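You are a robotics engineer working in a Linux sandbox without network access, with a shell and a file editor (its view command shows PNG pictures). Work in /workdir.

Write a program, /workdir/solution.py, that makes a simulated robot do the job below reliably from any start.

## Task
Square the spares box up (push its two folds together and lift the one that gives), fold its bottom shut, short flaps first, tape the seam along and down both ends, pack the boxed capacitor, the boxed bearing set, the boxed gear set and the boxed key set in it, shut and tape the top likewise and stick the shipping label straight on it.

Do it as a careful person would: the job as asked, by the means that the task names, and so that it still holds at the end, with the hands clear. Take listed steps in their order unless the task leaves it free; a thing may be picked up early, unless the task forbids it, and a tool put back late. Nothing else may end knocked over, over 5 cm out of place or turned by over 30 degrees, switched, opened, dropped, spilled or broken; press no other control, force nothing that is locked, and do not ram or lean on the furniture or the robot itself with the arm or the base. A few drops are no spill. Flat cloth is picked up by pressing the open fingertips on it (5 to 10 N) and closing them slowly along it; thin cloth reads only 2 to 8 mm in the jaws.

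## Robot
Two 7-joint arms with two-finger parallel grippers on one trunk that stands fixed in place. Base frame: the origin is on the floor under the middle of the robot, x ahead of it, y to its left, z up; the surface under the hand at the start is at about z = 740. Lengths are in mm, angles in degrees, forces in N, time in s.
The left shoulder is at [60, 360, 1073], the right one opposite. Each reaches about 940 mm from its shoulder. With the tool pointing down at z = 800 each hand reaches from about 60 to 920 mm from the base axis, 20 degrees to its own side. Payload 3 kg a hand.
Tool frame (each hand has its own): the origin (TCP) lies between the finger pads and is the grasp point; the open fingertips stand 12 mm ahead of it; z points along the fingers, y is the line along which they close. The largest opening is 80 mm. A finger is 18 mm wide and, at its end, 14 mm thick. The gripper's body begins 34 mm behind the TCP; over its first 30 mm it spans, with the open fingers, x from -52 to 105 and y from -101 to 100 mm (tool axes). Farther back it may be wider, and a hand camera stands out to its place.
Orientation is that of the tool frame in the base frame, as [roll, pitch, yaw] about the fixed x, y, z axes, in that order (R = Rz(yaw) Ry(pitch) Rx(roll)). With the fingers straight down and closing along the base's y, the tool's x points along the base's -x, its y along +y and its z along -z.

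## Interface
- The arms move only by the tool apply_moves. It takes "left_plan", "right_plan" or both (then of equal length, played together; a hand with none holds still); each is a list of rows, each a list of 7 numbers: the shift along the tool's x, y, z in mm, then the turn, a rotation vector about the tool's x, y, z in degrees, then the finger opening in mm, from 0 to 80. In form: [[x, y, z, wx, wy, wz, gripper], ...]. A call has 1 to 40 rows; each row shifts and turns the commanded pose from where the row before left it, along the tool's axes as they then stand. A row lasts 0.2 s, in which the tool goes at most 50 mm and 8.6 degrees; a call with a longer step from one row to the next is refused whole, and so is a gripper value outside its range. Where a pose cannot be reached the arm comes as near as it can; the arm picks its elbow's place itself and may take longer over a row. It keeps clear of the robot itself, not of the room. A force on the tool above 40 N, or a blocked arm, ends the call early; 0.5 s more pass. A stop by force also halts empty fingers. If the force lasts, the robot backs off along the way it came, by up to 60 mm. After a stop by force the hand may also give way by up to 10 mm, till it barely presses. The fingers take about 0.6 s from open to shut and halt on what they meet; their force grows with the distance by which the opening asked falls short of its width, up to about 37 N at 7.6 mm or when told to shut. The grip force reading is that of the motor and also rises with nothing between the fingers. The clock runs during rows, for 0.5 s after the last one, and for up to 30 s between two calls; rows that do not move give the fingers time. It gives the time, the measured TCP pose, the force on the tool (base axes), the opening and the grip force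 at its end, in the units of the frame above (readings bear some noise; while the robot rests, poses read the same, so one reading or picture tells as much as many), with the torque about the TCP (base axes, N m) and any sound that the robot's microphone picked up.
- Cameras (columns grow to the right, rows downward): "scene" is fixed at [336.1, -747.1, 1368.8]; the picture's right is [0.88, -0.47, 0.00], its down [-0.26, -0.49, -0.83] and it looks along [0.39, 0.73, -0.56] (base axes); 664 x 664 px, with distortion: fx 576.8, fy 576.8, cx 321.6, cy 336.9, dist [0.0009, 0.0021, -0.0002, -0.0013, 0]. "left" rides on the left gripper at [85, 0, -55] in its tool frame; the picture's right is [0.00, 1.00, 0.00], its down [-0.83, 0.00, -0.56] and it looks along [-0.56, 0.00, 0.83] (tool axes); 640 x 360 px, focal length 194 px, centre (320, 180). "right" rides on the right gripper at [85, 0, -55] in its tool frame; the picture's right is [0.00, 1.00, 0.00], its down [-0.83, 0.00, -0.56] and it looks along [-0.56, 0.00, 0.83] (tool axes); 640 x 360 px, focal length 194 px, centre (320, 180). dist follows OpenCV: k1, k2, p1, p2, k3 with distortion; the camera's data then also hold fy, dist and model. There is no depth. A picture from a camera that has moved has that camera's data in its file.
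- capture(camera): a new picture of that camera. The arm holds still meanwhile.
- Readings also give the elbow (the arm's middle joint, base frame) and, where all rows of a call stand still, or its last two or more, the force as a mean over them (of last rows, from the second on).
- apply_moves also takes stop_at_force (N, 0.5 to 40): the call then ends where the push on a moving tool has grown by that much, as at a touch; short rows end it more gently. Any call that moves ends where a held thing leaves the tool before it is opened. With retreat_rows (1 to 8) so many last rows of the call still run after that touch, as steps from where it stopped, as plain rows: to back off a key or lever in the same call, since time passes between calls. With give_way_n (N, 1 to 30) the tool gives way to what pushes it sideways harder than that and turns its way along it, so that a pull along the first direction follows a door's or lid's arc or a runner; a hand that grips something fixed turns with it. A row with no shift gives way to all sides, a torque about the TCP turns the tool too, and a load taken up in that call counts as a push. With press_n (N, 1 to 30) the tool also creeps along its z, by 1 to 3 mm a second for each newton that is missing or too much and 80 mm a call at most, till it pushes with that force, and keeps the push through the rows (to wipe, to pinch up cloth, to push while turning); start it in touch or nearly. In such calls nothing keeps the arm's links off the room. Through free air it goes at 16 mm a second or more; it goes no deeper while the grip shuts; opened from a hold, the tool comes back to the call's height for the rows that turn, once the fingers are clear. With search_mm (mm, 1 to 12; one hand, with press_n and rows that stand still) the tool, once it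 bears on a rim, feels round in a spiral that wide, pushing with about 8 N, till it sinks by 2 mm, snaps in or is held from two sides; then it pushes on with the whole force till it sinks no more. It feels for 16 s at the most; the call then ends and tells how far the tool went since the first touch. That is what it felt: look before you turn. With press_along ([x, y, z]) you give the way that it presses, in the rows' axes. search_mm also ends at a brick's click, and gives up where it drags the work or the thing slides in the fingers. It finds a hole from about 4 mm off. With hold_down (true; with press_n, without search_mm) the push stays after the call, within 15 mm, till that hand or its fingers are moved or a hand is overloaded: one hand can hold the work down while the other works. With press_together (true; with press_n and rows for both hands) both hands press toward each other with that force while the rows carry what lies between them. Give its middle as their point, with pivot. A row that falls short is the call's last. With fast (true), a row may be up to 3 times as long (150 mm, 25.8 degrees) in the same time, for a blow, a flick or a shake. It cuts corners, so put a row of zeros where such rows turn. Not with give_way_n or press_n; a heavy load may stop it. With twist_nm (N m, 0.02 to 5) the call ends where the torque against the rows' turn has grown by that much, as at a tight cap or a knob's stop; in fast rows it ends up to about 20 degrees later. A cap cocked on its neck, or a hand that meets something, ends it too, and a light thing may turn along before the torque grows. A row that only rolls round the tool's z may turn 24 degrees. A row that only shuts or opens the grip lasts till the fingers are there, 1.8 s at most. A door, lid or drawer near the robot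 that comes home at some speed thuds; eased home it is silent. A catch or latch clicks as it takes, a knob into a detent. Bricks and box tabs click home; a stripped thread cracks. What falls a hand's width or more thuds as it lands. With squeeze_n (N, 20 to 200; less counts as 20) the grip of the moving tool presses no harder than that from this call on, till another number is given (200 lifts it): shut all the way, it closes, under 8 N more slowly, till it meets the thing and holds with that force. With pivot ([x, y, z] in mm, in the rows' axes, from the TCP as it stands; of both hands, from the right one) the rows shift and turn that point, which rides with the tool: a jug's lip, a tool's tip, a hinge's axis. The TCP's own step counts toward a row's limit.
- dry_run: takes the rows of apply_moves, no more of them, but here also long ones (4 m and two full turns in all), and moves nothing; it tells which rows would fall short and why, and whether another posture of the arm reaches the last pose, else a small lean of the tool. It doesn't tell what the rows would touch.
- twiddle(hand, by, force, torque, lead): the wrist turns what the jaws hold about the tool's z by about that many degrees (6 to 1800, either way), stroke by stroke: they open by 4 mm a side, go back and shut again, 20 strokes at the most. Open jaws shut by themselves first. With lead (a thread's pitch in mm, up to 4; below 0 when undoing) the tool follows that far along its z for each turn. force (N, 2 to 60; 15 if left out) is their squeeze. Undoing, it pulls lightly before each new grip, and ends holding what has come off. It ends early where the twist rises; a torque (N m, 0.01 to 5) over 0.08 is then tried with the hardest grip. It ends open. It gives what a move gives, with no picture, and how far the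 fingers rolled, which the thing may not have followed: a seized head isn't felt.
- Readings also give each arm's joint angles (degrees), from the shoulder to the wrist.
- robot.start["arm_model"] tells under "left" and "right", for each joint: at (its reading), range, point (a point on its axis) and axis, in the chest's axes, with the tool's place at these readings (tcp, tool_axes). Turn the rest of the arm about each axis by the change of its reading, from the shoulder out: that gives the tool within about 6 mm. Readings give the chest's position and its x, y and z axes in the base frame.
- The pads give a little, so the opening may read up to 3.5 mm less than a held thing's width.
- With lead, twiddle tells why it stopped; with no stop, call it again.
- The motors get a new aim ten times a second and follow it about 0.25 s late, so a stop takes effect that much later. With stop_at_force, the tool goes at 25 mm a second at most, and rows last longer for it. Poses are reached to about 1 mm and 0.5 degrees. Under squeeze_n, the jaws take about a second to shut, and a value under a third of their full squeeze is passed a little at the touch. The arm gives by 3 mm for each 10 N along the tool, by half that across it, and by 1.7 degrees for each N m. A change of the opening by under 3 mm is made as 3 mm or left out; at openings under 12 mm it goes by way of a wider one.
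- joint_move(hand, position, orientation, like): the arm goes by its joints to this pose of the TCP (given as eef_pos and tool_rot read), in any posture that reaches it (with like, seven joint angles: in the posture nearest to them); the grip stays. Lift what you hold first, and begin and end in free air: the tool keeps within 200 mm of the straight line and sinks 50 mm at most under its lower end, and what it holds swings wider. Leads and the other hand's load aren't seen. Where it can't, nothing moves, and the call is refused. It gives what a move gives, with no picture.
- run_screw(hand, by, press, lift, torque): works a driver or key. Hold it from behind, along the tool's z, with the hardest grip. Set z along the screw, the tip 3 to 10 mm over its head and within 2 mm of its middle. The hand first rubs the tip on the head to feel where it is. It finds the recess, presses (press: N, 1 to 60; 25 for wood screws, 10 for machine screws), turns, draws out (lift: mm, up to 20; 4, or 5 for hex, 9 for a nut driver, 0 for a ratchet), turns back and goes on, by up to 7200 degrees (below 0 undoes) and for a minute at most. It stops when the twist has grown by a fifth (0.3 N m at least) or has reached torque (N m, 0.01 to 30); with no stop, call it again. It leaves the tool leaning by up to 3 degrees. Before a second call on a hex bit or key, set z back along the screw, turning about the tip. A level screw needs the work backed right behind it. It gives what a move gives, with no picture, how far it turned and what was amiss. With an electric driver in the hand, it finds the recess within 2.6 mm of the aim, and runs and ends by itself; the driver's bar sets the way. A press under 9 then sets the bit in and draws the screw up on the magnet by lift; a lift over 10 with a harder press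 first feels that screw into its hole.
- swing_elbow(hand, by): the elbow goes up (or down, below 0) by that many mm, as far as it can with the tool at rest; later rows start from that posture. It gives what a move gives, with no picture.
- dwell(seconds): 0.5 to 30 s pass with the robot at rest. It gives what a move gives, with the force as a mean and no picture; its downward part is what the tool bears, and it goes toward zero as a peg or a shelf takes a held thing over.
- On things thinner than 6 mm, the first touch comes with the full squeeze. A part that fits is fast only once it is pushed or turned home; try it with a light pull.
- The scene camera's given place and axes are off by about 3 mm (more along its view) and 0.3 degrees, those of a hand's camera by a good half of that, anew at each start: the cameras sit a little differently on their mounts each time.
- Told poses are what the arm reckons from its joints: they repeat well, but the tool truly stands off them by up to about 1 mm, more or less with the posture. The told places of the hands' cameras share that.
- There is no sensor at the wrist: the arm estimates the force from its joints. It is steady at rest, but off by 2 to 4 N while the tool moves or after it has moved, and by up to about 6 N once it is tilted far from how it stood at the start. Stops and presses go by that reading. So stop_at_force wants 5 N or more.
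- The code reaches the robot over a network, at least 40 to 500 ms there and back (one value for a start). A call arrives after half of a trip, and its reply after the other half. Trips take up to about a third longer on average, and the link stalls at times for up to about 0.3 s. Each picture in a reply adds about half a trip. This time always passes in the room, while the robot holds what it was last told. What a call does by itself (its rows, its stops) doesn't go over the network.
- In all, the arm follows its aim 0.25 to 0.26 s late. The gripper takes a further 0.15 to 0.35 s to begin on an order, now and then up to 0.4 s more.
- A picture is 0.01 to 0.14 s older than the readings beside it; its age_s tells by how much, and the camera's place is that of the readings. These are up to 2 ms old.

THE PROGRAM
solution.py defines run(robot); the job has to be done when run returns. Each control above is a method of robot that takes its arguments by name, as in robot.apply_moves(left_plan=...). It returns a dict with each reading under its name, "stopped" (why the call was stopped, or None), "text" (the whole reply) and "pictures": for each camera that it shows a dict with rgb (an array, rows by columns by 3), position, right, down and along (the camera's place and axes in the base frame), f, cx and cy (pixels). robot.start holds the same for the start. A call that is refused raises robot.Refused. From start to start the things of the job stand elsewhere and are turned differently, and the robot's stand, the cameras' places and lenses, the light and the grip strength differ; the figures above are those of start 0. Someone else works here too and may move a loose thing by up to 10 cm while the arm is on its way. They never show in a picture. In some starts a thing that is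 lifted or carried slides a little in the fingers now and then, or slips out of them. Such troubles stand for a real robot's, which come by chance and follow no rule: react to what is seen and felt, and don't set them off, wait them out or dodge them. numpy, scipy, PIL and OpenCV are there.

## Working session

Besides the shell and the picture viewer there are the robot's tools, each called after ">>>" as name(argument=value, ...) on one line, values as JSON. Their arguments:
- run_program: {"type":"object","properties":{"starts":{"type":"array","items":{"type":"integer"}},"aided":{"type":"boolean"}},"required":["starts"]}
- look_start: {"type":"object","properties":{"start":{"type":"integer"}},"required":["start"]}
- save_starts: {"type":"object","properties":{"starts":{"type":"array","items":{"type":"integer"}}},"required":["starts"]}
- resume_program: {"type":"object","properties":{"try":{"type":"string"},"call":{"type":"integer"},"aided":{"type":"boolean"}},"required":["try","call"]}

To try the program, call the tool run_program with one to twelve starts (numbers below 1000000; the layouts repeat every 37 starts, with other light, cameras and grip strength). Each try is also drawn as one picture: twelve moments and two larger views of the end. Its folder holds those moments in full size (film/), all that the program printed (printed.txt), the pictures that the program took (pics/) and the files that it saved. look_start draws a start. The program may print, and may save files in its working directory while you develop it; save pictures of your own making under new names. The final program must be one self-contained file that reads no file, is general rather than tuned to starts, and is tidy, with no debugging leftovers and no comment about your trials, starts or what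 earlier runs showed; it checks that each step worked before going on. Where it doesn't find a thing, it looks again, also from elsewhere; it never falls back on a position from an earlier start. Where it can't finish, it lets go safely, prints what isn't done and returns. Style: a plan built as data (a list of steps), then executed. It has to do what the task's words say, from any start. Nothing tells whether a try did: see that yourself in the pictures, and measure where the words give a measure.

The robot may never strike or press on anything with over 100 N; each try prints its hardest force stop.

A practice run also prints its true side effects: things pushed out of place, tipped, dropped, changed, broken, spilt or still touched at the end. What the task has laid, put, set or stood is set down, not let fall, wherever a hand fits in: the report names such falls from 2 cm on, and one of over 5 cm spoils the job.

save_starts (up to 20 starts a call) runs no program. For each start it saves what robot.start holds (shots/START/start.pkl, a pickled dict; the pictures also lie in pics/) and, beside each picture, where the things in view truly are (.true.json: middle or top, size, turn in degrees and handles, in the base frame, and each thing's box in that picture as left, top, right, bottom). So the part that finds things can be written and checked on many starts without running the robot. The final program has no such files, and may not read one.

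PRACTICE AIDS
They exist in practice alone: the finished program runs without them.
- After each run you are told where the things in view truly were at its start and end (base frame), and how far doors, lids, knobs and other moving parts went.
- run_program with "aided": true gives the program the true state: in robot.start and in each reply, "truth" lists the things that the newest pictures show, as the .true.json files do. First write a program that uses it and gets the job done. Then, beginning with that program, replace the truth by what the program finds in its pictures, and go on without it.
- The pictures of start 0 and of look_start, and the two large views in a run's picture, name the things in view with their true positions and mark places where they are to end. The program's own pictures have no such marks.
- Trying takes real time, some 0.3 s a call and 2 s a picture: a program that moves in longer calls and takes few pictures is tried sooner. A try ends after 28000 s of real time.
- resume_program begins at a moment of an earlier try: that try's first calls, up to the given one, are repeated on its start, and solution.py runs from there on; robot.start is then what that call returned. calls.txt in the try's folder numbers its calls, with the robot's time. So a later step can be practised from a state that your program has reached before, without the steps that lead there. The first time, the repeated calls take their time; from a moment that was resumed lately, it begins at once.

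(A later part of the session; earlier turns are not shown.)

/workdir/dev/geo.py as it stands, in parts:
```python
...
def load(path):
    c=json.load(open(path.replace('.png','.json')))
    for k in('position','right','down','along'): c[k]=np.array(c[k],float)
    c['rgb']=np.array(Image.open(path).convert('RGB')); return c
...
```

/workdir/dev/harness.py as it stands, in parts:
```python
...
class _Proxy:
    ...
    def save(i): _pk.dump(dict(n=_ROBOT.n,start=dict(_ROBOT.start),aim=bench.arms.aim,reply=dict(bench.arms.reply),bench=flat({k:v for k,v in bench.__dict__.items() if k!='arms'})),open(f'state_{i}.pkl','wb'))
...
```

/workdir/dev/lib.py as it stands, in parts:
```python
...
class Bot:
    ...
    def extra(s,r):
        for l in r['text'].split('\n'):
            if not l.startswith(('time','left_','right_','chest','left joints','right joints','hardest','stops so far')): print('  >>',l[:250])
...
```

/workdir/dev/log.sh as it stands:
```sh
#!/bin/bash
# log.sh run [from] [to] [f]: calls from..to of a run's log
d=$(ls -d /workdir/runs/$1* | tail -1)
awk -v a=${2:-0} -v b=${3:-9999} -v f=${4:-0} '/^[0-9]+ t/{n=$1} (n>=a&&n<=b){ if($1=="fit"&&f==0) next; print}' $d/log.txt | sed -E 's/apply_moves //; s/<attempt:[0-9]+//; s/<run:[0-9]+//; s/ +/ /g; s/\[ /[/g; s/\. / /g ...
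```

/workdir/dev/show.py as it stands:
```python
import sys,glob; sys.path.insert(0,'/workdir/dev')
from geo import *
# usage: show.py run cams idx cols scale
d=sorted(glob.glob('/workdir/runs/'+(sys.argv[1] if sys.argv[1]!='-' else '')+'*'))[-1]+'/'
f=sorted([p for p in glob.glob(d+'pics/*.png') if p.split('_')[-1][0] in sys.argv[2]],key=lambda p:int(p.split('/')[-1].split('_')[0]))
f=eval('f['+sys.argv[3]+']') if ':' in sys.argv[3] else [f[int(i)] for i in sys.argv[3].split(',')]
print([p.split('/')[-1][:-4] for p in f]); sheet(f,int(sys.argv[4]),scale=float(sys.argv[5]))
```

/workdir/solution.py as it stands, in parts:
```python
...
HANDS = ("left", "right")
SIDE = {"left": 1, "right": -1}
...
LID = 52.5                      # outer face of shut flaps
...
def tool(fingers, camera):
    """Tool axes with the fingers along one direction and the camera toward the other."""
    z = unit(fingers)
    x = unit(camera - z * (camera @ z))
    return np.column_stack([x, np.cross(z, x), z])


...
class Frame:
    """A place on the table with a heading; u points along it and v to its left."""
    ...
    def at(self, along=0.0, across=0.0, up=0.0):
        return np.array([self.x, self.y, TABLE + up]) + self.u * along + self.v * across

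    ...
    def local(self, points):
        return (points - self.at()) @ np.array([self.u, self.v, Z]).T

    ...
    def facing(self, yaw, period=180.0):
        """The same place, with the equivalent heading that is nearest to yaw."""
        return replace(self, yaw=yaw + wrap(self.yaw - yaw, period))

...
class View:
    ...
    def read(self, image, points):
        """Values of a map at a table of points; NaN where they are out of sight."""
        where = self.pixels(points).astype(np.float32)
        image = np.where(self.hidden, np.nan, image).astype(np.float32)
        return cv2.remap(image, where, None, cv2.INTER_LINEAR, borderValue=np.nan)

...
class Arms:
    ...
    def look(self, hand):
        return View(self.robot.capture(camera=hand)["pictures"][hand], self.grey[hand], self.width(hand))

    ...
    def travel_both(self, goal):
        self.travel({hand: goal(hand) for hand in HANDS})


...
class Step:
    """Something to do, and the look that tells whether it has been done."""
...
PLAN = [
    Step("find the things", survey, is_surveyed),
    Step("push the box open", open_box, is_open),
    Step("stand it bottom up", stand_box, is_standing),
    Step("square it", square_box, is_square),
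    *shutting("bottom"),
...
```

View /workdir/v/a.png

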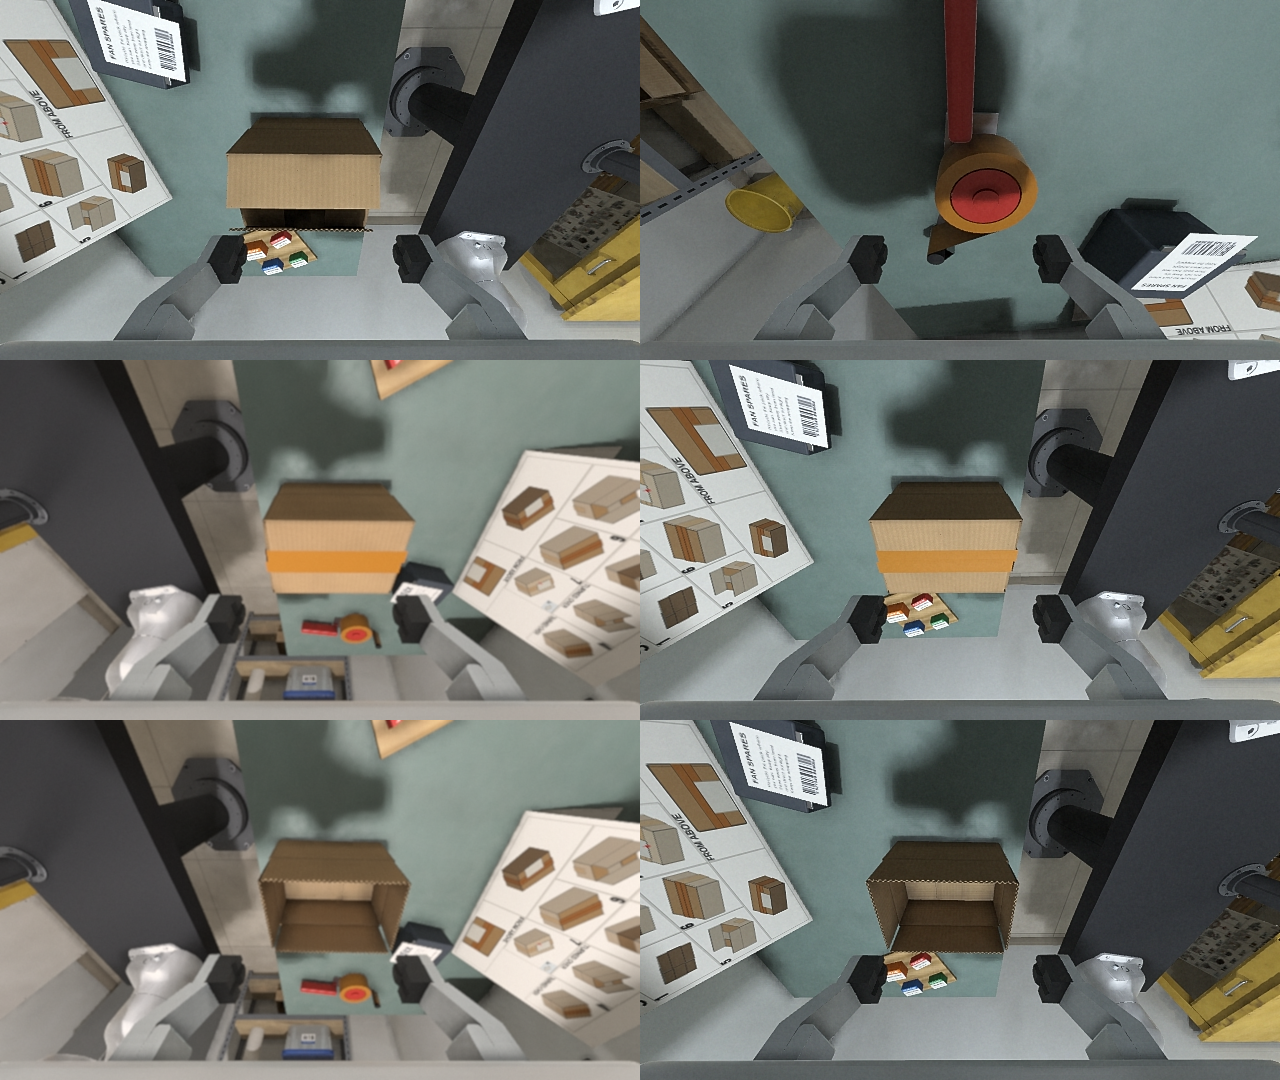

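View /workdir/runs/048_start8/film.png

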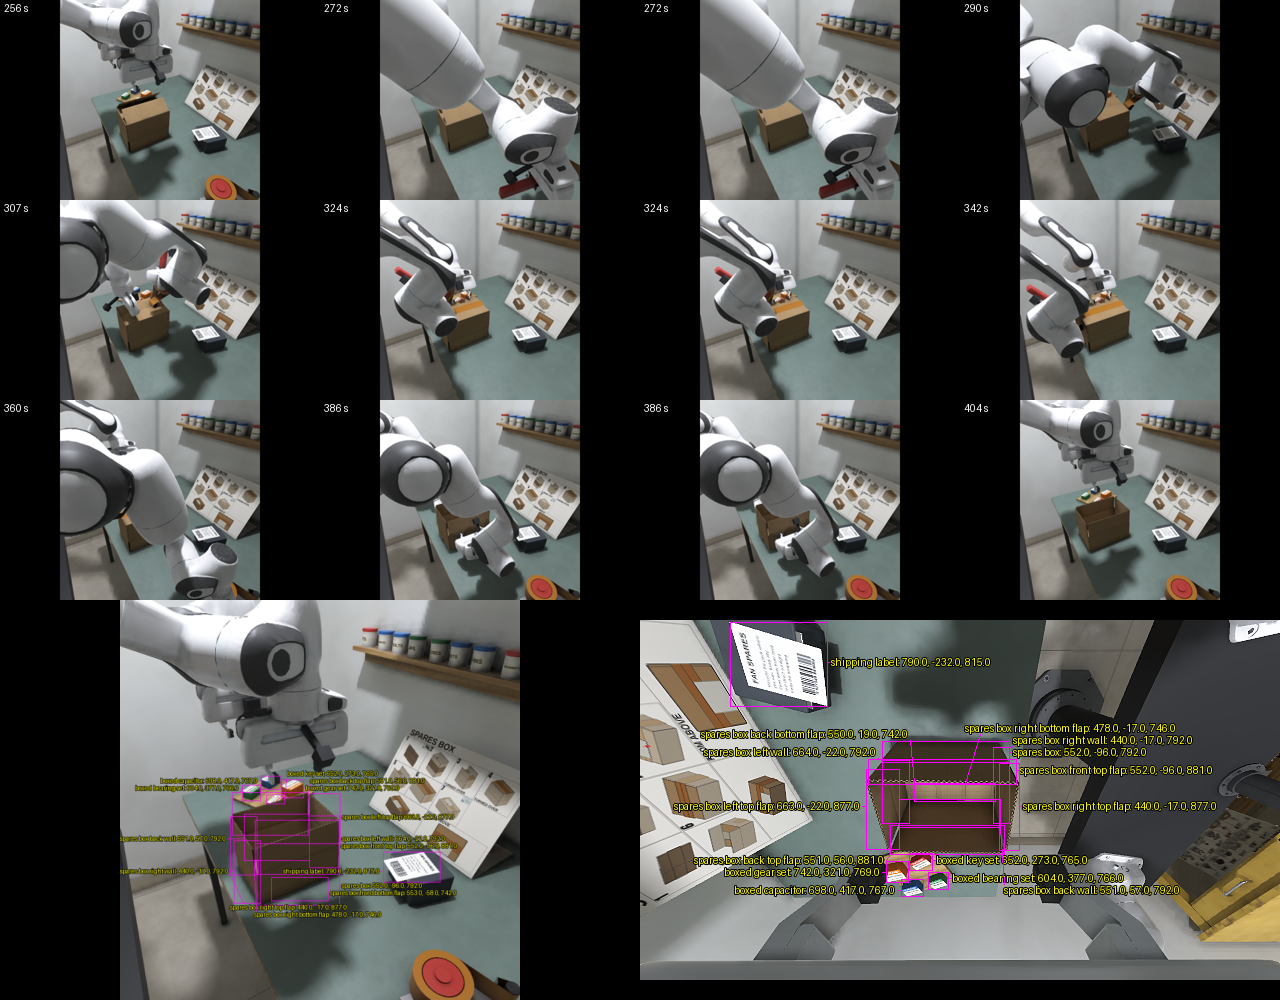

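```bash
cd /workdir && python3 -c "
from PIL import Image
a=Image.open('runs/048_start8/pics/187_right.png').crop((210,140,400,250)).resize((1140,660),Image.LANCZOS)
b=Image.open('runs/048_start8/film/08_360s.png'); print(b.size)
c=Image.open('runs/048_start8/film/11_404s.png'); 
d=Image.open('runs/048_start8/film/07_342s.png'); 
o=Image.new('RGB',(1300,1260)); o.paste(a,(0,0)); o.paste(c.crop((130,270,400,520)).resize((648,600),Image.LANCZOS),(0,660)); o.paste(d.crop((130,270,400,520)).resize((648,600),Image.LANCZOS),(650,660)); o.save('v/a.png')"; grep -n "snap" runs/0*/calls.txt runs/0*/printed.txt runs/0*/log.txt | cut -c1-200 | head -20
```

```text
(640, 400)
runs/031_start4/printed.txt:10:  >> heard: snap
runs/047_start8/log.txt:21:      >> heard: snap
runs/048_start8/log.txt:22:      >> heard: snap, rip
runs/048_start8/log.txt:43:      >> heard: snap
```

View /workdir/v/a.png

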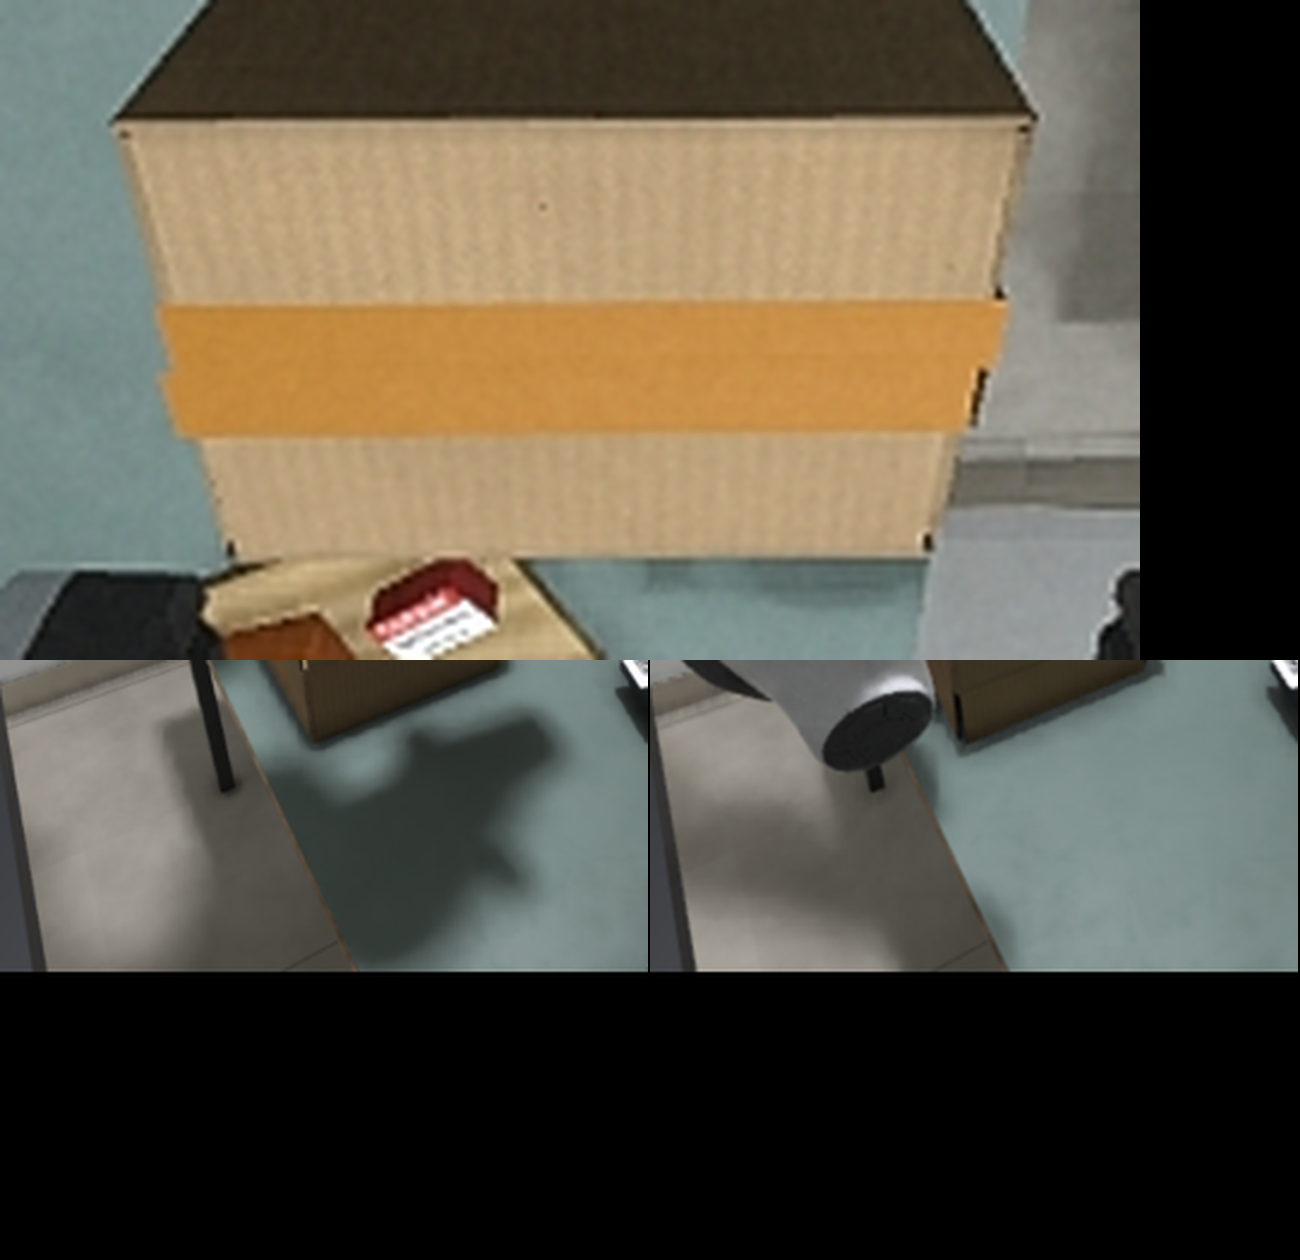

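```bash
cd /workdir && dev/log.sh 047 115 125; cat runs/031_start4/solution.py; cat runs/031_start4/printed.txt | cut -c1-220; cat runs/029_start4/solution.py; cat runs/029_start4/printed.txt | cut -c1-200
```

```text
115 t281.7 tape_seam:1059 | l [489.4 -19 934 ] F[-0.8 -0.2 11.9] w58.5 | r [571.3 -471.7 917.7] F[0.1 0.1 -6.8] w21.8
116 t290.0 tape_seam:1061 | l [489.6 -18.9 933.5] F[-0.8 -0.2 11.3] w58.8 | r [745.4 -25.9 1059.4] F[2.9 -5 -5.8] w21.8
117 t294.1 tape_seam:1062 | l [489.4 -18.8 933.4] F[-1.2 0.1 10.8] w58.8 | r [720.5 -25.9 1041.1] F[7.6 -3.9 -5 ] w22.2
118 t302.0 tape_seam:1063 | l [488.8 -18.4 932.6] F[-1.2 0.3 9.1] w59.2 | r [662.6 -24.7 1108.1] F[10.8 -3.8 3.1] w27.8
119 t307.3 tape_seam:1065 | l [572.8 43.9 945.1] F[-4.1 6.4 5.1] w69.9 | r [661.9 -24.9 1105 ] F[7.8 -5.7 -1.8] w25.5
120 t309.5 tape_seam:1066 | l [573 43.4 933.7] F[-4.5 2.1 9.8] w69.6 | r [661.9 -24.5 1104.9] F[7.4 -4.7 -2.6] w25.5
 >> heard: rip
121 t317.5 tape_seam:1067 | l [573 43.5 933.6] F[-5.1 1.3 8.6] w69.6 | r [336 -13.4 1072.2] F[4.8 -3.9 -1.3] w22.9
 >> heard: snap
122 t324.6 tape_seam:1068 | l [573.1 43.8 933.6] F[-4.6 1.9 8.5] w69.6 | r [314.8 -12.8 1008.9] F[1.8 -4 6 ] w31.4
123 t326.5 tape_seam:1071 | l [573.4 44 933.6] F[-4.5 2.3 8.4] w69.6 | r [330.1 -13.3 1020.6] F[1.1 -4.3 5.6] w32.6
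124 t328.2 tape_seam:1071 | l [573.4 44 933.6] F[-4.3 2.3 8.4] w69.6 | r [340.6 -13.9 1027.3] F[-0.4 -3.7 5.8] w33.7
125 t329.9 tape_seam:1071 | l [573.4 44.1 933.6] F[-4.1 2.2 8.2] w69.6 | r [352.4 -13.7 1033.3] F[-0.6 -4.7 7.9] w34.8
import sys; sys.path.insert(0,'/workdir/dev')
from lib import *
def run(robot):
    b=Bot(robot)
    def rep(tag,cam='left'):
        b.cap(cam); p,R=b.pose('right'); t=b.T['spares box']
        print(tag,p+R@A(-178,34*SG,0)-c,'F',b.f('right'),b.f('left'),'w',b.r['right_width'],t['centre'],t['tilt'],[b.T[w+' bottom flap']['now'] for w in('front','back')],[n for n in b.T if 'tape' in n and 'gun' not in n])
    b.cap('left')
    c,u,v=boxframe(b); GA=-36
    def gun(x,z,phi):
        a=u*np.cos(np.radians(phi))-Z*np.sin(np.radians(phi)); bb=np.cross(-v,a)
        return c+u*x+Z*z-a*(142-GA)+bb*34,tool(v,-a)
    def hold(x,z,y=0,d=-1): return c+u*x+v*y+Z*(66+z),tool(-Z,u*d if d else v),60
    SG=-1
    def side(z,x=20,y=57):
        zz=-v*np.sin(.58)-Z*np.cos(.58); return c+u*x+v*y+Z*(54+z)-zz*12,tool(zz,v),70
    b.move({'left':[hold(-60,30),hold(-60,40,120),side(40,0,100),side(15)]},step=25); b.move({'left':[side(0)]},step=4,hold=2); rep('side')
    b.move({'right':[gun(x,65,np.interp(x,[-95,60],[40,95])) for x in np.linspace(50,-100,16)]},step=10,hold=2); rep('run')
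    b.move({'right':[gun(-113-16*np.sin(t),52+15*np.cos(t),40) for t in np.linspace(0,np.pi/2,6)]+[gun(-128,42,40)]},step=3,hold=2); rep('edge')
    b.go('right',*gun(-121,40,40),step=4,hold=2); rep('in')
    b.go('right',*gun(-121,20,40),step=4,hold=2); rep('down')
    b.go('right',*gun(-121,0,40),step=4,hold=2); rep('down')
    for ph in(50,55,60,65,70,80):
        bl=-11*np.cos(np.radians(ph))+25*np.sin(np.radians(ph))
        b.go('right',*gun(-108.5-max(12.5,bl),0,ph),step=4,turn=2,hold=2); rep(ph)
    b.go('right',*gun(-170,0,70),step=5,hold=2); rep('away')
    b.go('right',*gun(-190,30,70),step=5,hold=2); rep('away')
    b.move({'left':[side(40),hold(-130,80,150)]}); b.cap('left')
    b.cap('scene')
side [58.1 -1.4 67. ] F [-3.1  3.   2.6] [-5.5  0.7 25.2] w 22.0 [545.0, -126.0, 866.0] 90 [90.3, 90.3] []
  >> heard: rip
run [-96.    2.   64.4] F [-2.7  1.5  2.2] [-4.2  0.1 25. ] w 22.0 [545.0, -125.0, 866.0] 90 [90.3, 90.3] []
edge [-127.4    2.9   35.4] F [-4.6  2.1 -5.1] [-4.3 -0.1 25.6] w 22.0 [545.0, -125.0, 866.0] 90 [90.3, 90.3] []
  >> heard: rip
in [-124.3    3.6   31.8] F [-8.6  2.5 -5.4] [-3.7 -0.2 25.2] w 22.0 [545.0, -125.0, 866.0] 90 [90.3, 90.3] []
  >> heard: rip
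down [-123.4    3.3   12.4] F [-7.1  2.2 -6.2] [-3.7 -0.1 25.2] w 22.4 [545.0, -125.0, 866.0] 90 [90.3, 90.3] []
down [-123.3    3.7   -8.5] F [-5.6  1.8 -5.9] [-3.7 -0.2 25.3] w 22.4 [545.0, -125.0, 866.0] 90 [90.3, 90.3] []
  >> heard: snap
50 [-124.4    3.4   -6.8] F [-12.4   1.4  -2. ] [-2.4 -0.5 24.6] w 22.4 [545.0, -125.0, 866.0] 90 [90.3, 90.3] []
55 [-126.7    4.5   -5.2] F [-17.6   1.8   2.2] [ 0.5  0.  24. ] w 22.8 [547.0, -124.0, 866.0] 90 [90.3, 90.3] []
60 [-129.     5.9   -3.5] F [-18.1   2.3   5.8] [ 0.9 -0.3 23.6] w 23.1 [547.0, -124.0, 866.0] 90 [90.3, 90.3] []
65 [-130.4    6.2   -2.2] F [-16.2   2.6   9.1] [ 1.3 -0.8 23.4] w 24.1 [547.0, -125.0, 866.0] 90 [90.3, 90.3] []
70 [-132.     6.6   -0.1] F [-17.5   3.1  15.8] [ 1.7 -0.9 23.4] w 24.5 [547.0, -125.0, 866.0] 90 [90.3, 90.3] []
80 [-132.7    8.1    5.7] F [-16.3   1.9  30.4] [ 2.1 -0.3 23.2] w 25.9 [547.0, -124.0, 866.0] 90 [90.3, 90.3] []
away [-167.9    4.2   -6.3] F [-2.2  2.1 -6.9] [-0.2 -0.5 24.6] w 22.0 [547.0, -125.0, 866.0] 90 [90.3, 90.3] []
away [-188.5    4.6   23.6] F [-2.8  0.7 -5.9] [-0.1 -0.4 24.7] w 22.0 [547.0, -125.0, 866.0] 90 [90.3, 90.3] []
import sys; sys.path.insert(0,'/workdir/dev')
from lib import *
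def run(robot):
    b=Bot(robot)
    def rep(tag,cam='left'):
        b.cap(cam); p,R=b.pose('right'); t=b.T['spares box']
        print(tag,p+R@A(-178,34*SG,0)-c,'F',b.f('right'),b.f('left'),'w',b.r['right_width'],t['centre'],t['tilt'],[n for n in b.T if 'tape' in n and 'gun' not in n])
    b.cap('left')
    c,u,v=boxframe(b); GA=-36
    def gun(x,z,phi):
        a=u*np.cos(np.radians(phi))-Z*np.sin(np.radians(phi)); bb=np.cross(-v,a)
        return c+u*x+Z*z-a*(142-GA)+bb*34,tool(v,-a)
    SG=-1
    rep('0')
    for x in(128,125,122,119):
        b.go('right',*gun(x,0,95),step=3,hold=2); rep(x)
    for z in(15,30,50):
        b.go('right',*gun(119,z,95),step=4,hold=2); rep(z)
    b.move({'right':[gun(113+7*np.cos(t),54+9*np.sin(t),95) for t in np.linspace(0,np.pi/2,6)]},step=3,hold=2); rep('edge')
    for x in(90,60):
        b.go('right',*gun(x,63,95),step=4,hold=2); rep(x)
    b.cap('scene')
0 [138.4  -6.3  -3.9] F [-3.   1.  -7.5] [-0.9  0.  14.3] w 22.0 [545.0, -125.0, 866.0] 90 []
128 [127.4  -2.3   0.1] F [-3.9  3.7 -6.2] [-1.   0.  14.4] w 22.0 [545.0, -125.0, 866.0] 90 []
125 [125.4  -2.3  -0.2] F [-2.7  3.5 -6.9] [-1.  -0.1 14.4] w 22.0 [545.0, -125.0, 866.0] 90 []
122 [125.5  -2.3  -0.7] F [ 0.1  1.9 -5.7] [-1.1  0.1 14.4] w 22.0 [545.0, -125.0, 866.0] 90 []
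119 [124.3  -3.1  -0.6] F [ 3.2  1.7 -6.4] [-1.2  0.2 14.5] w 22.0 [545.0, -125.0, 866.0] 90 []
  >> heard: rip
15 [123.7  -2.8  14.2] F [ 2.2  2.3 -7.2] [-1.4  0.  14.5] w 22.0 [545.0, -125.0, 866.0] 90 []
  >> heard: rip
30 [123.7  -3.1  29.3] F [ 0.2  1.4 -7.3] [-1.2  0.  14.4] w 22.0 [545.0, -125.0, 866.0] 90 []
  >> heard: rip
50 [123.4  -3.6  48.9] F [-0.5  2.5 -5.9] [-1.2  0.2 14.4] w 22.0 [545.0, -125.0, 866.0] 90 []
  >> heard: rip
edge [115.2  -2.6  63.4] F [-0.3  1.5 -5.3] [-1.  -0.2 14.4] w 22.0 [545.0, -125.0, 866.0] 90 []
  >> heard: rip
90 [88.6 -1.7 67. ] F [-2.4  3.2  3.9] [-0.7 -0.5 14. ] w 22.0 [545.0, -125.0, 866.0] 90 []
  >> heard: rip
60 [58.6 -1.  66.9] F [-2.4  1.6  0.4] [-0.5 -0.3 14.1] w 22.0 [545.0, -125.0, 866.0] 90 []
```

```bash
cd /workdir && sed -n 10,24p runs/047_start8/log.txt | cut -c1-170; sed -n 14,26p runs/048_start8/log.txt | cut -c1-120; python3 - <<'E'
import pickle
f=open('runs/048_start8/raw.pkl','rb')
while True:
    try: n,kw,r=pickle.load(f)
    except EOFError: break
    if n in (121,122,123): print(n,[l for l in r['text'].split('\n') if 'heard' in l or 'right_w' in l], [k for k in r if 'hear' in k or 'sound' in k])
E
grep -n "def tape_seam" -A32 runs/047_start8/solution.py
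```

```text
112 t275.6 joint_move swing:579<travel:594<tape_seam:1057 | l [ 449.1   51.8 1060.1] F[-1.4  0.2 -0.4] w79.9 | r [ 571.8 -471.2  917.7] F[ 0.8  0.4 -6.4] w21.8
113 t277.3 apply_moves travel:598<tape_seam:1057<attempt:1128 | l [ 489.7  -18.1 1040.3] F[-0.7  0.5 -1.7] w59.9 | r [ 571.4 -472.2  917.7] F[ 0.6  0.5 -6.7] w21.8
114 t279.7 apply_moves tape_seam:1058<attempt:1128<run:1210 | l [489.2 -19.1 945.8] F[-3.6 -1.   8.1] w59.6 | r [ 571.3 -471.7  917.7] F[ 0.   0.1 -6.8] w21.8
115 t281.7 apply_moves tape_seam:1059<attempt:1128<run:1210 | l [489.4 -19.  934. ] F[-0.8 -0.2 11.9] w58.5 | r [ 571.3 -471.7  917.7] F[ 0.1  0.1 -6.8] w21.8
116 t290.0 apply_moves tape_seam:1061<attempt:1128<run:1210 | l [489.6 -18.9 933.5] F[-0.8 -0.2 11.3] w58.8 | r [ 745.4  -25.9 1059.4] F[ 2.9 -5.  -5.8] w21.8
117 t294.1 apply_moves tape_seam:1062<attempt:1128<run:1210 | l [489.4 -18.8 933.4] F[-1.2  0.1 10.8] w58.8 | r [ 720.5  -25.9 1041.1] F[ 7.6 -3.9 -5. ] w22.2
118 t302.0 apply_moves tape_seam:1063<attempt:1128<run:1210 | l [488.8 -18.4 932.6] F[-1.2  0.3  9.1] w59.2 | r [ 662.6  -24.7 1108.1] F[10.8 -3.8  3.1] w27.8
119 t307.3 apply_moves tape_seam:1065<attempt:1128<run:1210 | l [572.8  43.9 945.1] F[-4.1  6.4  5.1] w69.9 | r [ 661.9  -24.9 1105. ] F[ 7.8 -5.7 -1.8] w25.5
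120 t309.5 apply_moves tape_seam:1066<attempt:1128<run:1210 | l [573.   43.4 933.7] F[-4.5  2.1  9.8] w69.6 | r [ 661.9  -24.5 1104.9] F[ 7.4 -4.7 -2.6] w25.5
      >> heard: rip
121 t317.5 apply_moves tape_seam:1067<attempt:1128<run:1210 | l [573.   43.5 933.6] F[-5.1  1.3  8.6] w69.6 | r [ 336.   -13.4 1072.2] F[ 4.8 -3.9 -1.3] w22.9
      >> heard: snap
122 t324.6 apply_moves tape_seam:1068<attempt:1128<run:1210 | l [573.1  43.8 933.6] F[-4.6  1.9  8.5] w69.6 | r [ 314.8  -12.8 1008.9] F[ 1.8 -4.   6. ] w31.4
123 t326.5 apply_moves tape_seam:1071<attempt:1128<run:1210 | l [573.4  44.  933.6] F[-4.5  2.3  8.4] w69.6 | r [ 330.1  -13.3 1020.6] F[ 1.1 -4.3  5.6] w32.6
124 t328.2 apply_moves tape_seam:1071<attempt:1128<run:1210 | l [573.4  44.  933.6] F[-4.3  2.3  8.4] w69.6 | r [ 340.6  -13.9 1027.3] F[-0.4 -3.7  5.8] w33.7
116 t290.0 apply_moves far_end:1081<tape_seam:1137<attempt:1187 | l [489.6 -18.9 932.6] F[-1.2  1.2 10.9] w58.8 | r [ 74
117 t291.5 apply_moves roll:1061<far_end:1082<tape_seam:1137 | l [489.6 -19.1 932.6] F[-0.7  0.4 10.4] w58.8 | r [ 736.2
118 t293.9 apply_moves roll:1061<far_end:1084<tape_seam:1137 | l [489.6 -19.  932.6] F[-1.1  0.9 10.9] w58.8 | r [ 722.5
119 t297.4 apply_moves roll:1061<far_end:1091<tape_seam:1137 | l [489.6 -19.  932.5] F[-1.2  0.7 10.6] w58.8 | r [ 721. 
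      >> heard: rip
120 t300.5 apply_moves roll:1061<far_end:1093<tape_seam:1137 | l [489.6 -19.  932.5] F[-0.3  0.8  9.7] w58.8 | r [ 712.4
121 t302.4 apply_moves roll:1061<seam:1098<tape_seam:1137 | l [489.6 -19.  932.3] F[-0.9  0.9  9.8] w58.8 | r [ 712.2  -
122 t304.1 apply_moves roll:1061<seam:1098<tape_seam:1137 | l [489.6 -19.  932.3] F[-0.4  0.8  9.8] w58.8 | r [ 712.9  -
      >> heard: snap, rip
123 t307.3 apply_moves roll:1061<seam:1103<tape_seam:1137 | l [489.5 -19.  932.1] F[-0.4  0.4  9. ] w59.6 | r [ 661.1  -
      >> heard: rip
124 t312.7 apply_moves seam:1105<tape_seam:1137<attempt:1187 | l [572.7  43.2 943.6] F[-3.   0.   0.8] w69.9 | r [ 661. 
125 t315.0 apply_moves seam:1106<tape_seam:1137<attempt:1187 | l [572.6  42.7 933.8] F[-5.7  1.  14.9] w69.9 | r [ 660.8
121 ['right_wrist_torque: [0.03, 0.03, 0.45]', 'right_width: 21.8'] []
122 ['right_wrist_torque: [0.04, 0.21, 0.48]', 'right_width: 21.8', 'heard: snap, rip'] ['heard']
123 ['right_wrist_torque: [0.01, 0.25, 0.38]', 'right_width: 21.8', 'heard: rip'] ['heard']
1041:def tape_seam(bench):
1042-    """Roll tape up the far end, along the seam and down the near end, while the left hand holds the flaps."""
1043-    arms, box, mid = bench.arms, bench.box.facing(0), bench.mid
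1044-
1045-    def roller(along, up, pitch):
1046-        nose = box.u * cos(pitch) - Z * sin(pitch)
1047-        offset = np.subtract(GUN_GRIP, GUN_ROLLER) @ [nose, np.cross(nose, box.v)]
1048-        return box.at(along, 0, mid + up) + offset, tool(box.v, -nose), None
1049-
1050-    def astride(up, across=0.0):
1051-        return tips_at(box.at(-60, across, mid + LID + up), leaning(-box.u, 10), -box.u, 60)
1052-
1053-    def beside(up, along=20.0, across=57.0):
1054-        return tips_at(box.at(along, across, mid + LID + up), leaning(box.v, 33), box.v, 70)
1055-
1056-    take_gun(bench)
1057-    arms.travel({"left": astride(110)})
1058-    arms.go("left", astride(12), step=15)
1059-    arms.go("left", astride(-0.5), step=3)
1060-    aside = box.at(60, -300, 320), tool(box.v, -box.u), None
1061-    arms.go("right", aside, roller(165, 130, 95), roller(145, 20, 95), spin=6, step=30)
1062-    arms.go("right", roller(135, 0, 95), roller(119, 0, 95), step=3, rest=2)
1063-    arms.go("right", roller(119, 50, 95), *[roller(113 + 7 * cos(a), 54 + 9 * sin(a), 95) for a in steps(0, 90, 18)],
1064-            roller(60, 63, 95), step=4)
1065-    arms.go("left", astride(30), astride(40, 120), beside(40, 0, 100), beside(15), step=25)
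1066-    arms.go("left", beside(1.5), step=4, rest=2)
1067-    arms.go("right", *[roller(along, 65, np.interp(along, [-95, 60], [40, 95])) for along in steps(50, -100, 10)], step=10)
1068-    arms.go("right", *[roller(-113 - 16 * sin(a), 52 + 15 * cos(a), 40) for a in steps(0, 90, 18)],
1069-            roller(-128, 42, 40), roller(-121, 40, 40), roller(-121, 0, 40), step=4, rest=2)
1070-    for pitch in (46, 50, 54, 58):
1071-        arms.go("right", roller(-121, 0, pitch), spin=2, rest=2)
1072-        if arms.heard("snap"):
1073-            break
```

```bash
cd /workdir && cat > dev/build.sh <<'E'
#!/bin/bash
# build.sh final | build.sh dev [stop=99] [tries=3] [resume_run resume_step] [extra.py]
cd /workdir; cat src/*.py > solution.py
if [ "$1" != final ]; then
  cat dev/harness.py >> solution.py
  R=None; [ -n "$4" ] && [ "$4" != - ] && R="('$4',$5)" && python3 -c "
import pickle,glob; d=glob.glob('/workdir/runs/$4_*')[0]; print('resume',d.split('/')[-1],'call',pickle.load(open(d+'/state_$5.pkl','rb'))['n'])"
  echo "DEV_STOP=${2:-99}; DEV_TRIES=${3:-3}; DEV_RESUME=$R" >> solution.py
  [ -n "$6" ] && cat $6 >> solution.py
fi
python3 -c "import ast;ast.parse(open('solution.py').read())"; python3 -m pyflakes solution.py 2>/dev/null | head
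E
cat > dev/x.py <<'E'
def ends(bench):
    box=bench.box.facing(0)
    for al,ac,h in ((130,80,110),(170,30,60)):
        bench.arms.travel_both(lambda hand:(box.at(-SIDE[hand]*al,SIDE[hand]*ac,bench.mid+LID+h),tool(-Z,-SIDE[hand]*box.u),80))
        for hand in HANDS: bench.arms.look(hand)
PLAN[9]=Step("ends",ends,lambda b:True)
E
dev/build.sh dev 10 1 048 9 dev/x.py
```

```text
resume 048_start8 call 147
```

>>> resume_program(try="048_start8", call=147, aided=true)

```text
start 8: the program ran to its end; ended at 379 s after 6 calls; force stops 0; side effects: none; picture: runs/049_start8/film.png
truly, at the start (base frame, mm): spares box middle [531.0, 21.0, 742.0], turned 9.0 degrees; boxed capacitor middle [698.0, 417.0, 767.0], turned -157.0 degrees; spares box inside top [538.0, -24.0, 818.0], turned 9.0 degrees; boxed bearing set middle [604.0, 377.0, 766.0], turned -152.0 degrees; boxed gear set middle [742.0, 321.0, 769.0], turned -162.0 degrees; boxed key set middle [652.0, 273.0, 765.0], turned -145.0 degrees; shipping label middle [790.0, -232.0, 815.0], turned -105.0 degrees; spares box front bottom flap middle [545.0, -67.0, 742.0], turned to 0.0 degrees (shut 90.0, open 0.0); spares box left bottom flap middle [509.0, -69.0, 748.0], turned to 0.0 degrees (shut 90.0, open 0.0); spares box back bottom flap middle [693.0, -45.0, 751.0], turned to 0.0 degrees (shut 90.0, open 0.0); spares box right bottom flap middle [727.0, -36.0, 744.0], turned to -0.0 degrees (shut 90.0, open 0.0); spares box left wall middle [497.0, 15.0, 748.0], turned to 2.0 degrees (shut 90.0, open 0.0); label feeder middle [815.0, -239.0, 777.0], turned -105.0 degrees; spares box back wall middle [680.0, 43.0, 751.0], turned to 178.0 degrees (shut 90.0, open 0.0);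 picking board middle [677.0, 346.0, 746.0], turned -154.0 degrees; spares box left top flap middle [484.0, 99.0, 748.0], turned to 0.0 degrees (shut 90.0, open 0.0)
truly, at the end (base frame, mm): spares box middle [550.0, -98.0, 866.0], turned -1.0 degrees; boxed capacitor middle [698.0, 417.0, 767.0], turned -157.0 degrees; spares box inside top [551.0, -21.0, 911.0], turned -1.0 degrees; boxed bearing set middle [604.0, 377.0, 766.0], turned -152.0 degrees; boxed gear set middle [742.0, 321.0, 769.0], turned -162.0 degrees; boxed key set middle [652.0, 273.0, 765.0], turned -145.0 degrees; shipping label middle [790.0, -232.0, 815.0], turned -105.0 degrees; spares box right bottom flap middle [627.0, -21.0, 913.0], turned to 90.0 degrees (shut 90.0, open 0.0); spares box left bottom flap middle [480.0, -21.0, 913.0], turned to 90.0 degrees (shut 90.0, open 0.0); spares box right wall middle [665.0, -22.0, 866.0], turned to 88.2 degrees (shut 90.0, open 0.0); spares box left wall middle [442.0, -19.0, 866.0], turned to 88.2 degrees (shut 90.0, open 0.0); spares box front bottom flap middle [551.0, -60.0, 917.0], turned to 90.3 degrees (shut 90.0, open 0.0); spares box back bottom flap middle [556.0, 18.0, 917.0], turned to 90.3 degrees (shut 90.0, open 0.0); spares box right top flap middle [665.0, -23.0, 782.0], turned to -0.0 degrees (shut 90.0, open 0.0); spares box left top flap middle [442.0, -20.0, 782.0], turned to 0.3 degrees (shut 90.0, open 0.0); spares box back wall middle [557.0, 56.0, 866.0], turned to 91.8 degrees (shut 90.0, open 0.0)
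truly, parts that move: spares box front bottom flap turns from 90 (shut) to 0 (open) degrees: 0 at the start, 0 to 90.3 on the way, 90.3 at the end; spares box left bottom flap turns from 90 (shut) to 0 (open) degrees: 0 at the start, 0 to 90 on the way, 90 at the end; spares box back bottom flap turns from 90 (shut) to 0 (open) degrees: 0 at the start, 0 to 90.3 on the way, 90.3 at the end; spares box right bottom flap turns from 90 (shut) to 0 (open) degrees: -0 at the start, -0 to 90 on the way, 90 at the end; spares box left wall turns from 90 (shut) to 0 (open) degrees: 2 at the start, 2 to 88.2 on the way, 88.2 at the end; spares box back wall turns from 90 (shut) to 0 (open) degrees: 178 at the start, 91.8 to 178 on the way, 91.8 at the end; spares box left top flap turns from 90 (shut) to 0 (open) degrees: 0 at the start, 0 to 0.3 on the way, 0.3 at the end; spares box front top flap turns from 90 (shut) to 0 (open) degrees: 1.3 at the start, 0.6 to 1.3 on the way, 0.8 at the end
9@147 ends t377 e[-1.8 1.9 0.3] [89 90 78 80]/88.2 [90 90 90 90]
end @ 153
```

```bash
cd /workdir && python3 dev/show.py 049 lr "-4:" 2 1.0
```

```text
['190_left', '191_right', '193_left', '194_right']
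```

View /workdir/v/a.png

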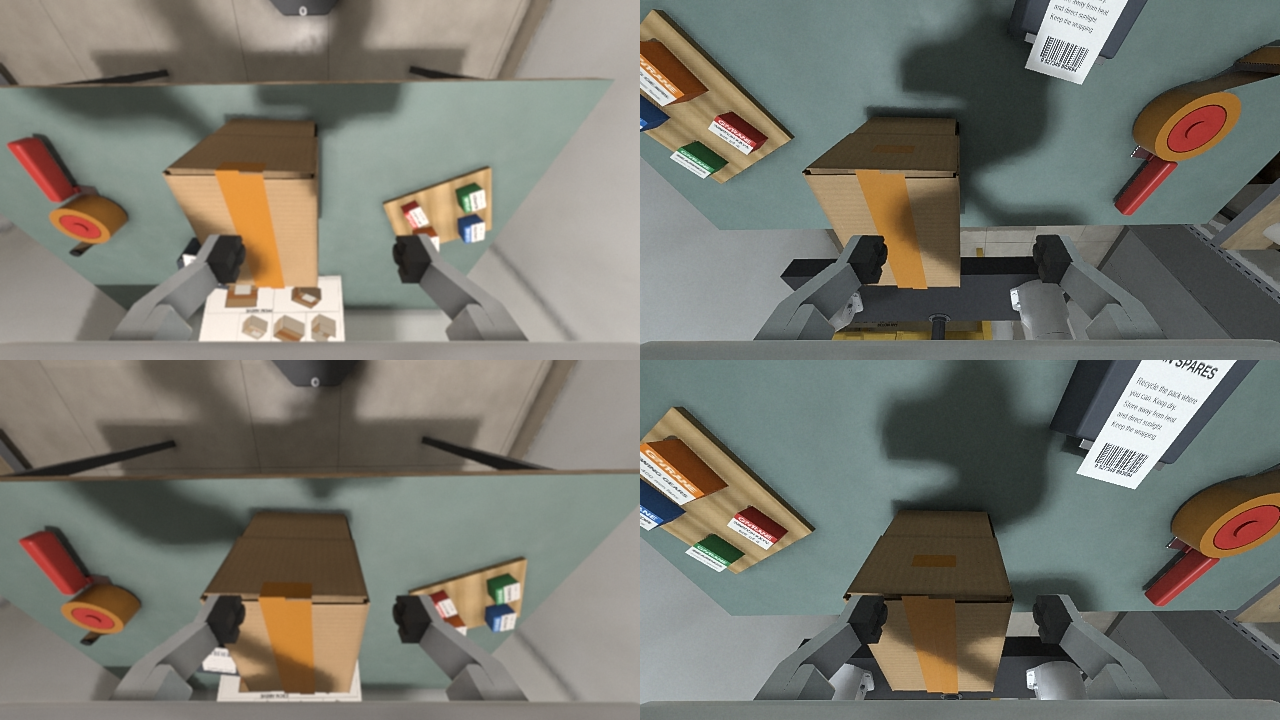

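```bash
cd /workdir && python3 - <<'E'
import pickle,sys
sys.path.insert(0,'dev'); from vis import *
f=open('runs/048_start8/raw.pkl','rb'); R={}
while True:
    try: n,kw,r=pickle.load(f); R[n]=(kw,r)
    except EOFError: break
st=pickle.load(open('runs/048_start8/state_8.pkl','rb')); box=Frame(*st['bench']['box'][1:]).facing(0); print(box, st['bench'])
for n in range(116,139):
    r=R[n][1]; A=Rotation.from_euler('xyz',r['right_tool_rot'],degrees=True).as_matrix(); p=np.array(r['right_eef_pos'])
    q=box.local(p+A@np.array([-178,-34,0.])); pit=np.degrees(np.arctan2(A[2,0],-A[:,0]@box.u))
    print(n,q-[0,0,126],round(pit,2),r['right_ft_force'],r['right_wrist_torque'],r['right_width'],r['right_gripper_force'],r.get('heard'),np.array(r['right_joint angles']).round())
E
ls runs/031_start4/pics | tail -5; ls runs/032_start4/pics | head -3; cat runs/032_start4/solution.py | head -20
```

```text
Frame(x=np.float64(551.5058475207027), y=np.float64(-19.656369216399263), yaw=np.float64(-1.7436126711470905)) {'edge': np.float64(386.0), 'places': {'flat box': ('Frame', np.float64(520.875), np.float64(-31.3125), np.float64(-89.44216514841297)), 'picking board': ('Frame', np.float64(675.25), np.float64(344.75), np.float64(25.581795899247496)), 'tape gun': ('Frame', np.float64(616.875), np.float64(-462.375), np.float64(-11.003226490821001)), 'label': ('Frame', np.float64(788.625), np.float64(-231.875), np.float64(-15.054622171003054))}, 'box': ('Frame', np.float64(551.5058475207027), np.float64(-19.656369216399263), np.float64(-1.7436126711470878)), 'stance': ('Stance', 0, 0), 'form': ('Form', np.float64(89.47186217514492), np.float64(82.16398756986104), np.float64(50.17982575059935), np.float64(48.11770320869658)), 'corner': 90, 'upright': False, 'upper': (65, 0), 'lower': (0, 0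)}
116 [145.   -1.7  20.8] 95.2 [3.2, -4.2, -5.6] [-0.02, -0.11, 0.24] 21.8 22.6 None [-0. 40. 16. 87. 90. 72. 59.]
117 [134.8  -1.1  -0.2] 95.19 [3.8, -3.8, -5.6] [0.09, 0.0, 0.45] 21.8 23.1 None [ 1. 40. 15. 89. 92. 73. 56.]
118 [125.1  -0.8  -0.8] 93.9 [7.3, -4.7, -5.4] [-0.03, -0.62, 0.19] 22.2 23.2 None [ 0. 38. 15. 93. 92. 73. 53.]
119 [123.3  -0.8  47.6] 94.0 [6.1, -5.1, -5.9] [-0.06, -0.55, 0.05] 22.2 23.2 rip [ 0. 33. 16. 93. 92. 73. 57.]
120 [111.3  -0.5  71.6] 95.1 [3.4, -2.2, -4.8] [-0.1, -0.11, 0.32] 21.8 23.1 None [-0. 30. 16. 95. 92. 73. 60.]
121 [111.1  -0.3  63.6] 95.1 [5.1, -3.4, -2.5] [0.03, 0.03, 0.45] 21.8 22.4 None [-0. 30. 16. 95. 92. 73. 59.]
122 [111.2  -0.2  63.5] 95.3 [6.4, -3.9, 5.6] [0.04, 0.21, 0.48] 21.8 23.0 snap, rip [-0. 31. 16. 95. 92. 73. 59.]
123 [59.  -0.1 64.1] 95.4 [4.4, -3.4, 2.5] [0.01, 0.25, 0.38] 21.8 22.8 rip [ -1.  23.  18. 107.  95.  73.  55.]
124 [58.6  0.  64.1] 95.5 [3.9, -3.4, 2.2] [-0.04, 0.29, 0.29] 21.8 23.1 None [ -2.  23.  18. 107.  95.  73.  55.]
125 [58.4 -0.4 64.1] 95.5 [4.1, -3.7, 2.0] [-0.08, 0.26, 0.32] 21.8 22.5 None [ -2.  23.  18. 107.  95.  73.  55.]
126 [13.6 -0.6 63.6] 78.2 [4.1, -3.4, 1.5] [0.11, 0.0, 0.25] 21.8 22.2 rip, rip [ -2.   7.  20. 126. 102.  74.  33.]
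127 [-32.2  -0.7  63.4] 61.4 [4.7, -4.5, 0.7] [0.02, -0.15, 0.42] 21.8 23.2 rip [  0.  -7.  21. 144. 109.  76.  12.]
128 [-70.   -0.4  63.1] 48.2 [4.3, -3.6, -1.5] [0.02, -0.3, 0.26] 21.8 23.5 rip [  4. -17.  23. 156. 115.  78.  -4.]
129 [-107.    -1.6   63. ] 40.1 [3.2, -4.3, -2.4] [0.11, -0.19, 0.26] 21.8 23.5 rip [  8. -25.  25. 165. 122.  78. -13.]
130 [-124.6   -0.2   48.9] 40.1 [3.0, -3.2, -5.3] [-0.1, 0.13, 0.33] 21.8 22.9 None [  9. -25.  26. 168. 125.  78. -15.]
131 [-119.1   -0.5   46.6] 41.0 [-0.6, -3.3, -6.3] [-0.12, 0.67, 0.26] 22.6 22.8 rip [  9. -23.  26. 166. 124.  78. -15.]
132 [-119.    -0.1   27.4] 40.9 [0.2, -3.8, -5.3] [-0.06, 0.55, 0.29] 22.6 23.3 None [  8. -19.  26. 166. 124.  79. -19.]
133 [-118.4    0.2   11.9] 40.9 [1.2, -3.8, -6.4] [0.11, 0.67, 0.39] 22.6 23.1 None [  7. -15.  26. 166. 124.  80. -22.]
134 [-118.6    0.1   -2.2] 40.7 [0.4, -2.7, -5.0] [0.0, 0.65, 0.28] 22.6 22.6 None [  7. -12.  26. 166. 124.  80. -26.]
135 [-118.3   -0.8   -1.9] 44.4 [1.2, -3.7, -6.7] [0.01, 0.45, 0.01] 22.6 22.5 None [  6. -12.  25. 164. 122.  80. -20.]
136 [-119.2   -1.    -2.3] 48.6 [-1.9, -4.0, -5.5] [-0.02, 0.44, -0.04] 22.6 23.2 snap [  6. -12.  25. 163. 121.  79. -15.]
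137 [-146.9   -0.6    4. ] 48.0 [3.8, -3.6, -6.5] [0.21, 0.07, 0.25] 22.6 23.3 None [  9. -18.  26. 167. 125.  79. -14.]
138 [-135.5   -0.9  149.5] 39.9 [3.8, -4.3, -6.7] [0.05, 0.23, 0.21] 22.6 23.0 None [ 14. -44.  24. 167. 122.  72.   5.]
234_left.png
236_left.json
236_left.png
237_scene.json
237_scene.png
238_scene.json
238_scene.png
239_left.json
import sys; sys.path.insert(0,'/workdir/dev')
from lib import *
def run(robot):
    b=Bot(robot)
    def rep(tag,c='left'): b.st(tag); b.cap(c); b.ang()
    b.cap('left'); c,u,v=boxframe(b)
    p=A(661-36,-474-18,767)
    b.move({'right':[(A(480,-300,1080),tool(Y,Z-X)),(A(600,-420,1000),tool(Y,-X)),(p+Z*100,tool(-Z,-X))],'left':[(A(500,200,1050),tool(-Z,Y))]*3},turn=6)
    b.go('right',p+Z*15,step=20); b.go('right',p,step=3,hold=2); b.st('down'); b.grip('right',50); b.go('right',p+Z*150); b.cap('right'); print(b.T['red tape gun'])
    zc=110
    def hand(h,th,gap,lift=0):
        s=1 if h=='left' else -1; T=np.radians(th); Q=rot(-v,th)
        H=113.5*abs(np.sin(T))+max(zc*np.cos(T),-(180.5-zc)*np.cos(T))+lift
        x0=Q@(-Z*s); z0=-v*s; lam=np.radians(30*np.cos(T)*s)
        zz=z0*np.cos(lam)+x0*np.sin(lam)
        return A(c[0],c[1],740+H)+v*s*(78.5+7*abs(np.sin(lam))+gap)-zz*12,tool(zz,x0),80
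    S=('left','right')
    b.move({h:[hand(h,0,60,150),hand(h,0,20)] for h in S}); rep('at'); print(b.r['left_joint angles'],b.r['right_joint angles'])
    b.move({h:[hand(h,0,-4)] for h in S},step=4,hold=2); rep('clamp')
    for a0 in (0,60,120):
```

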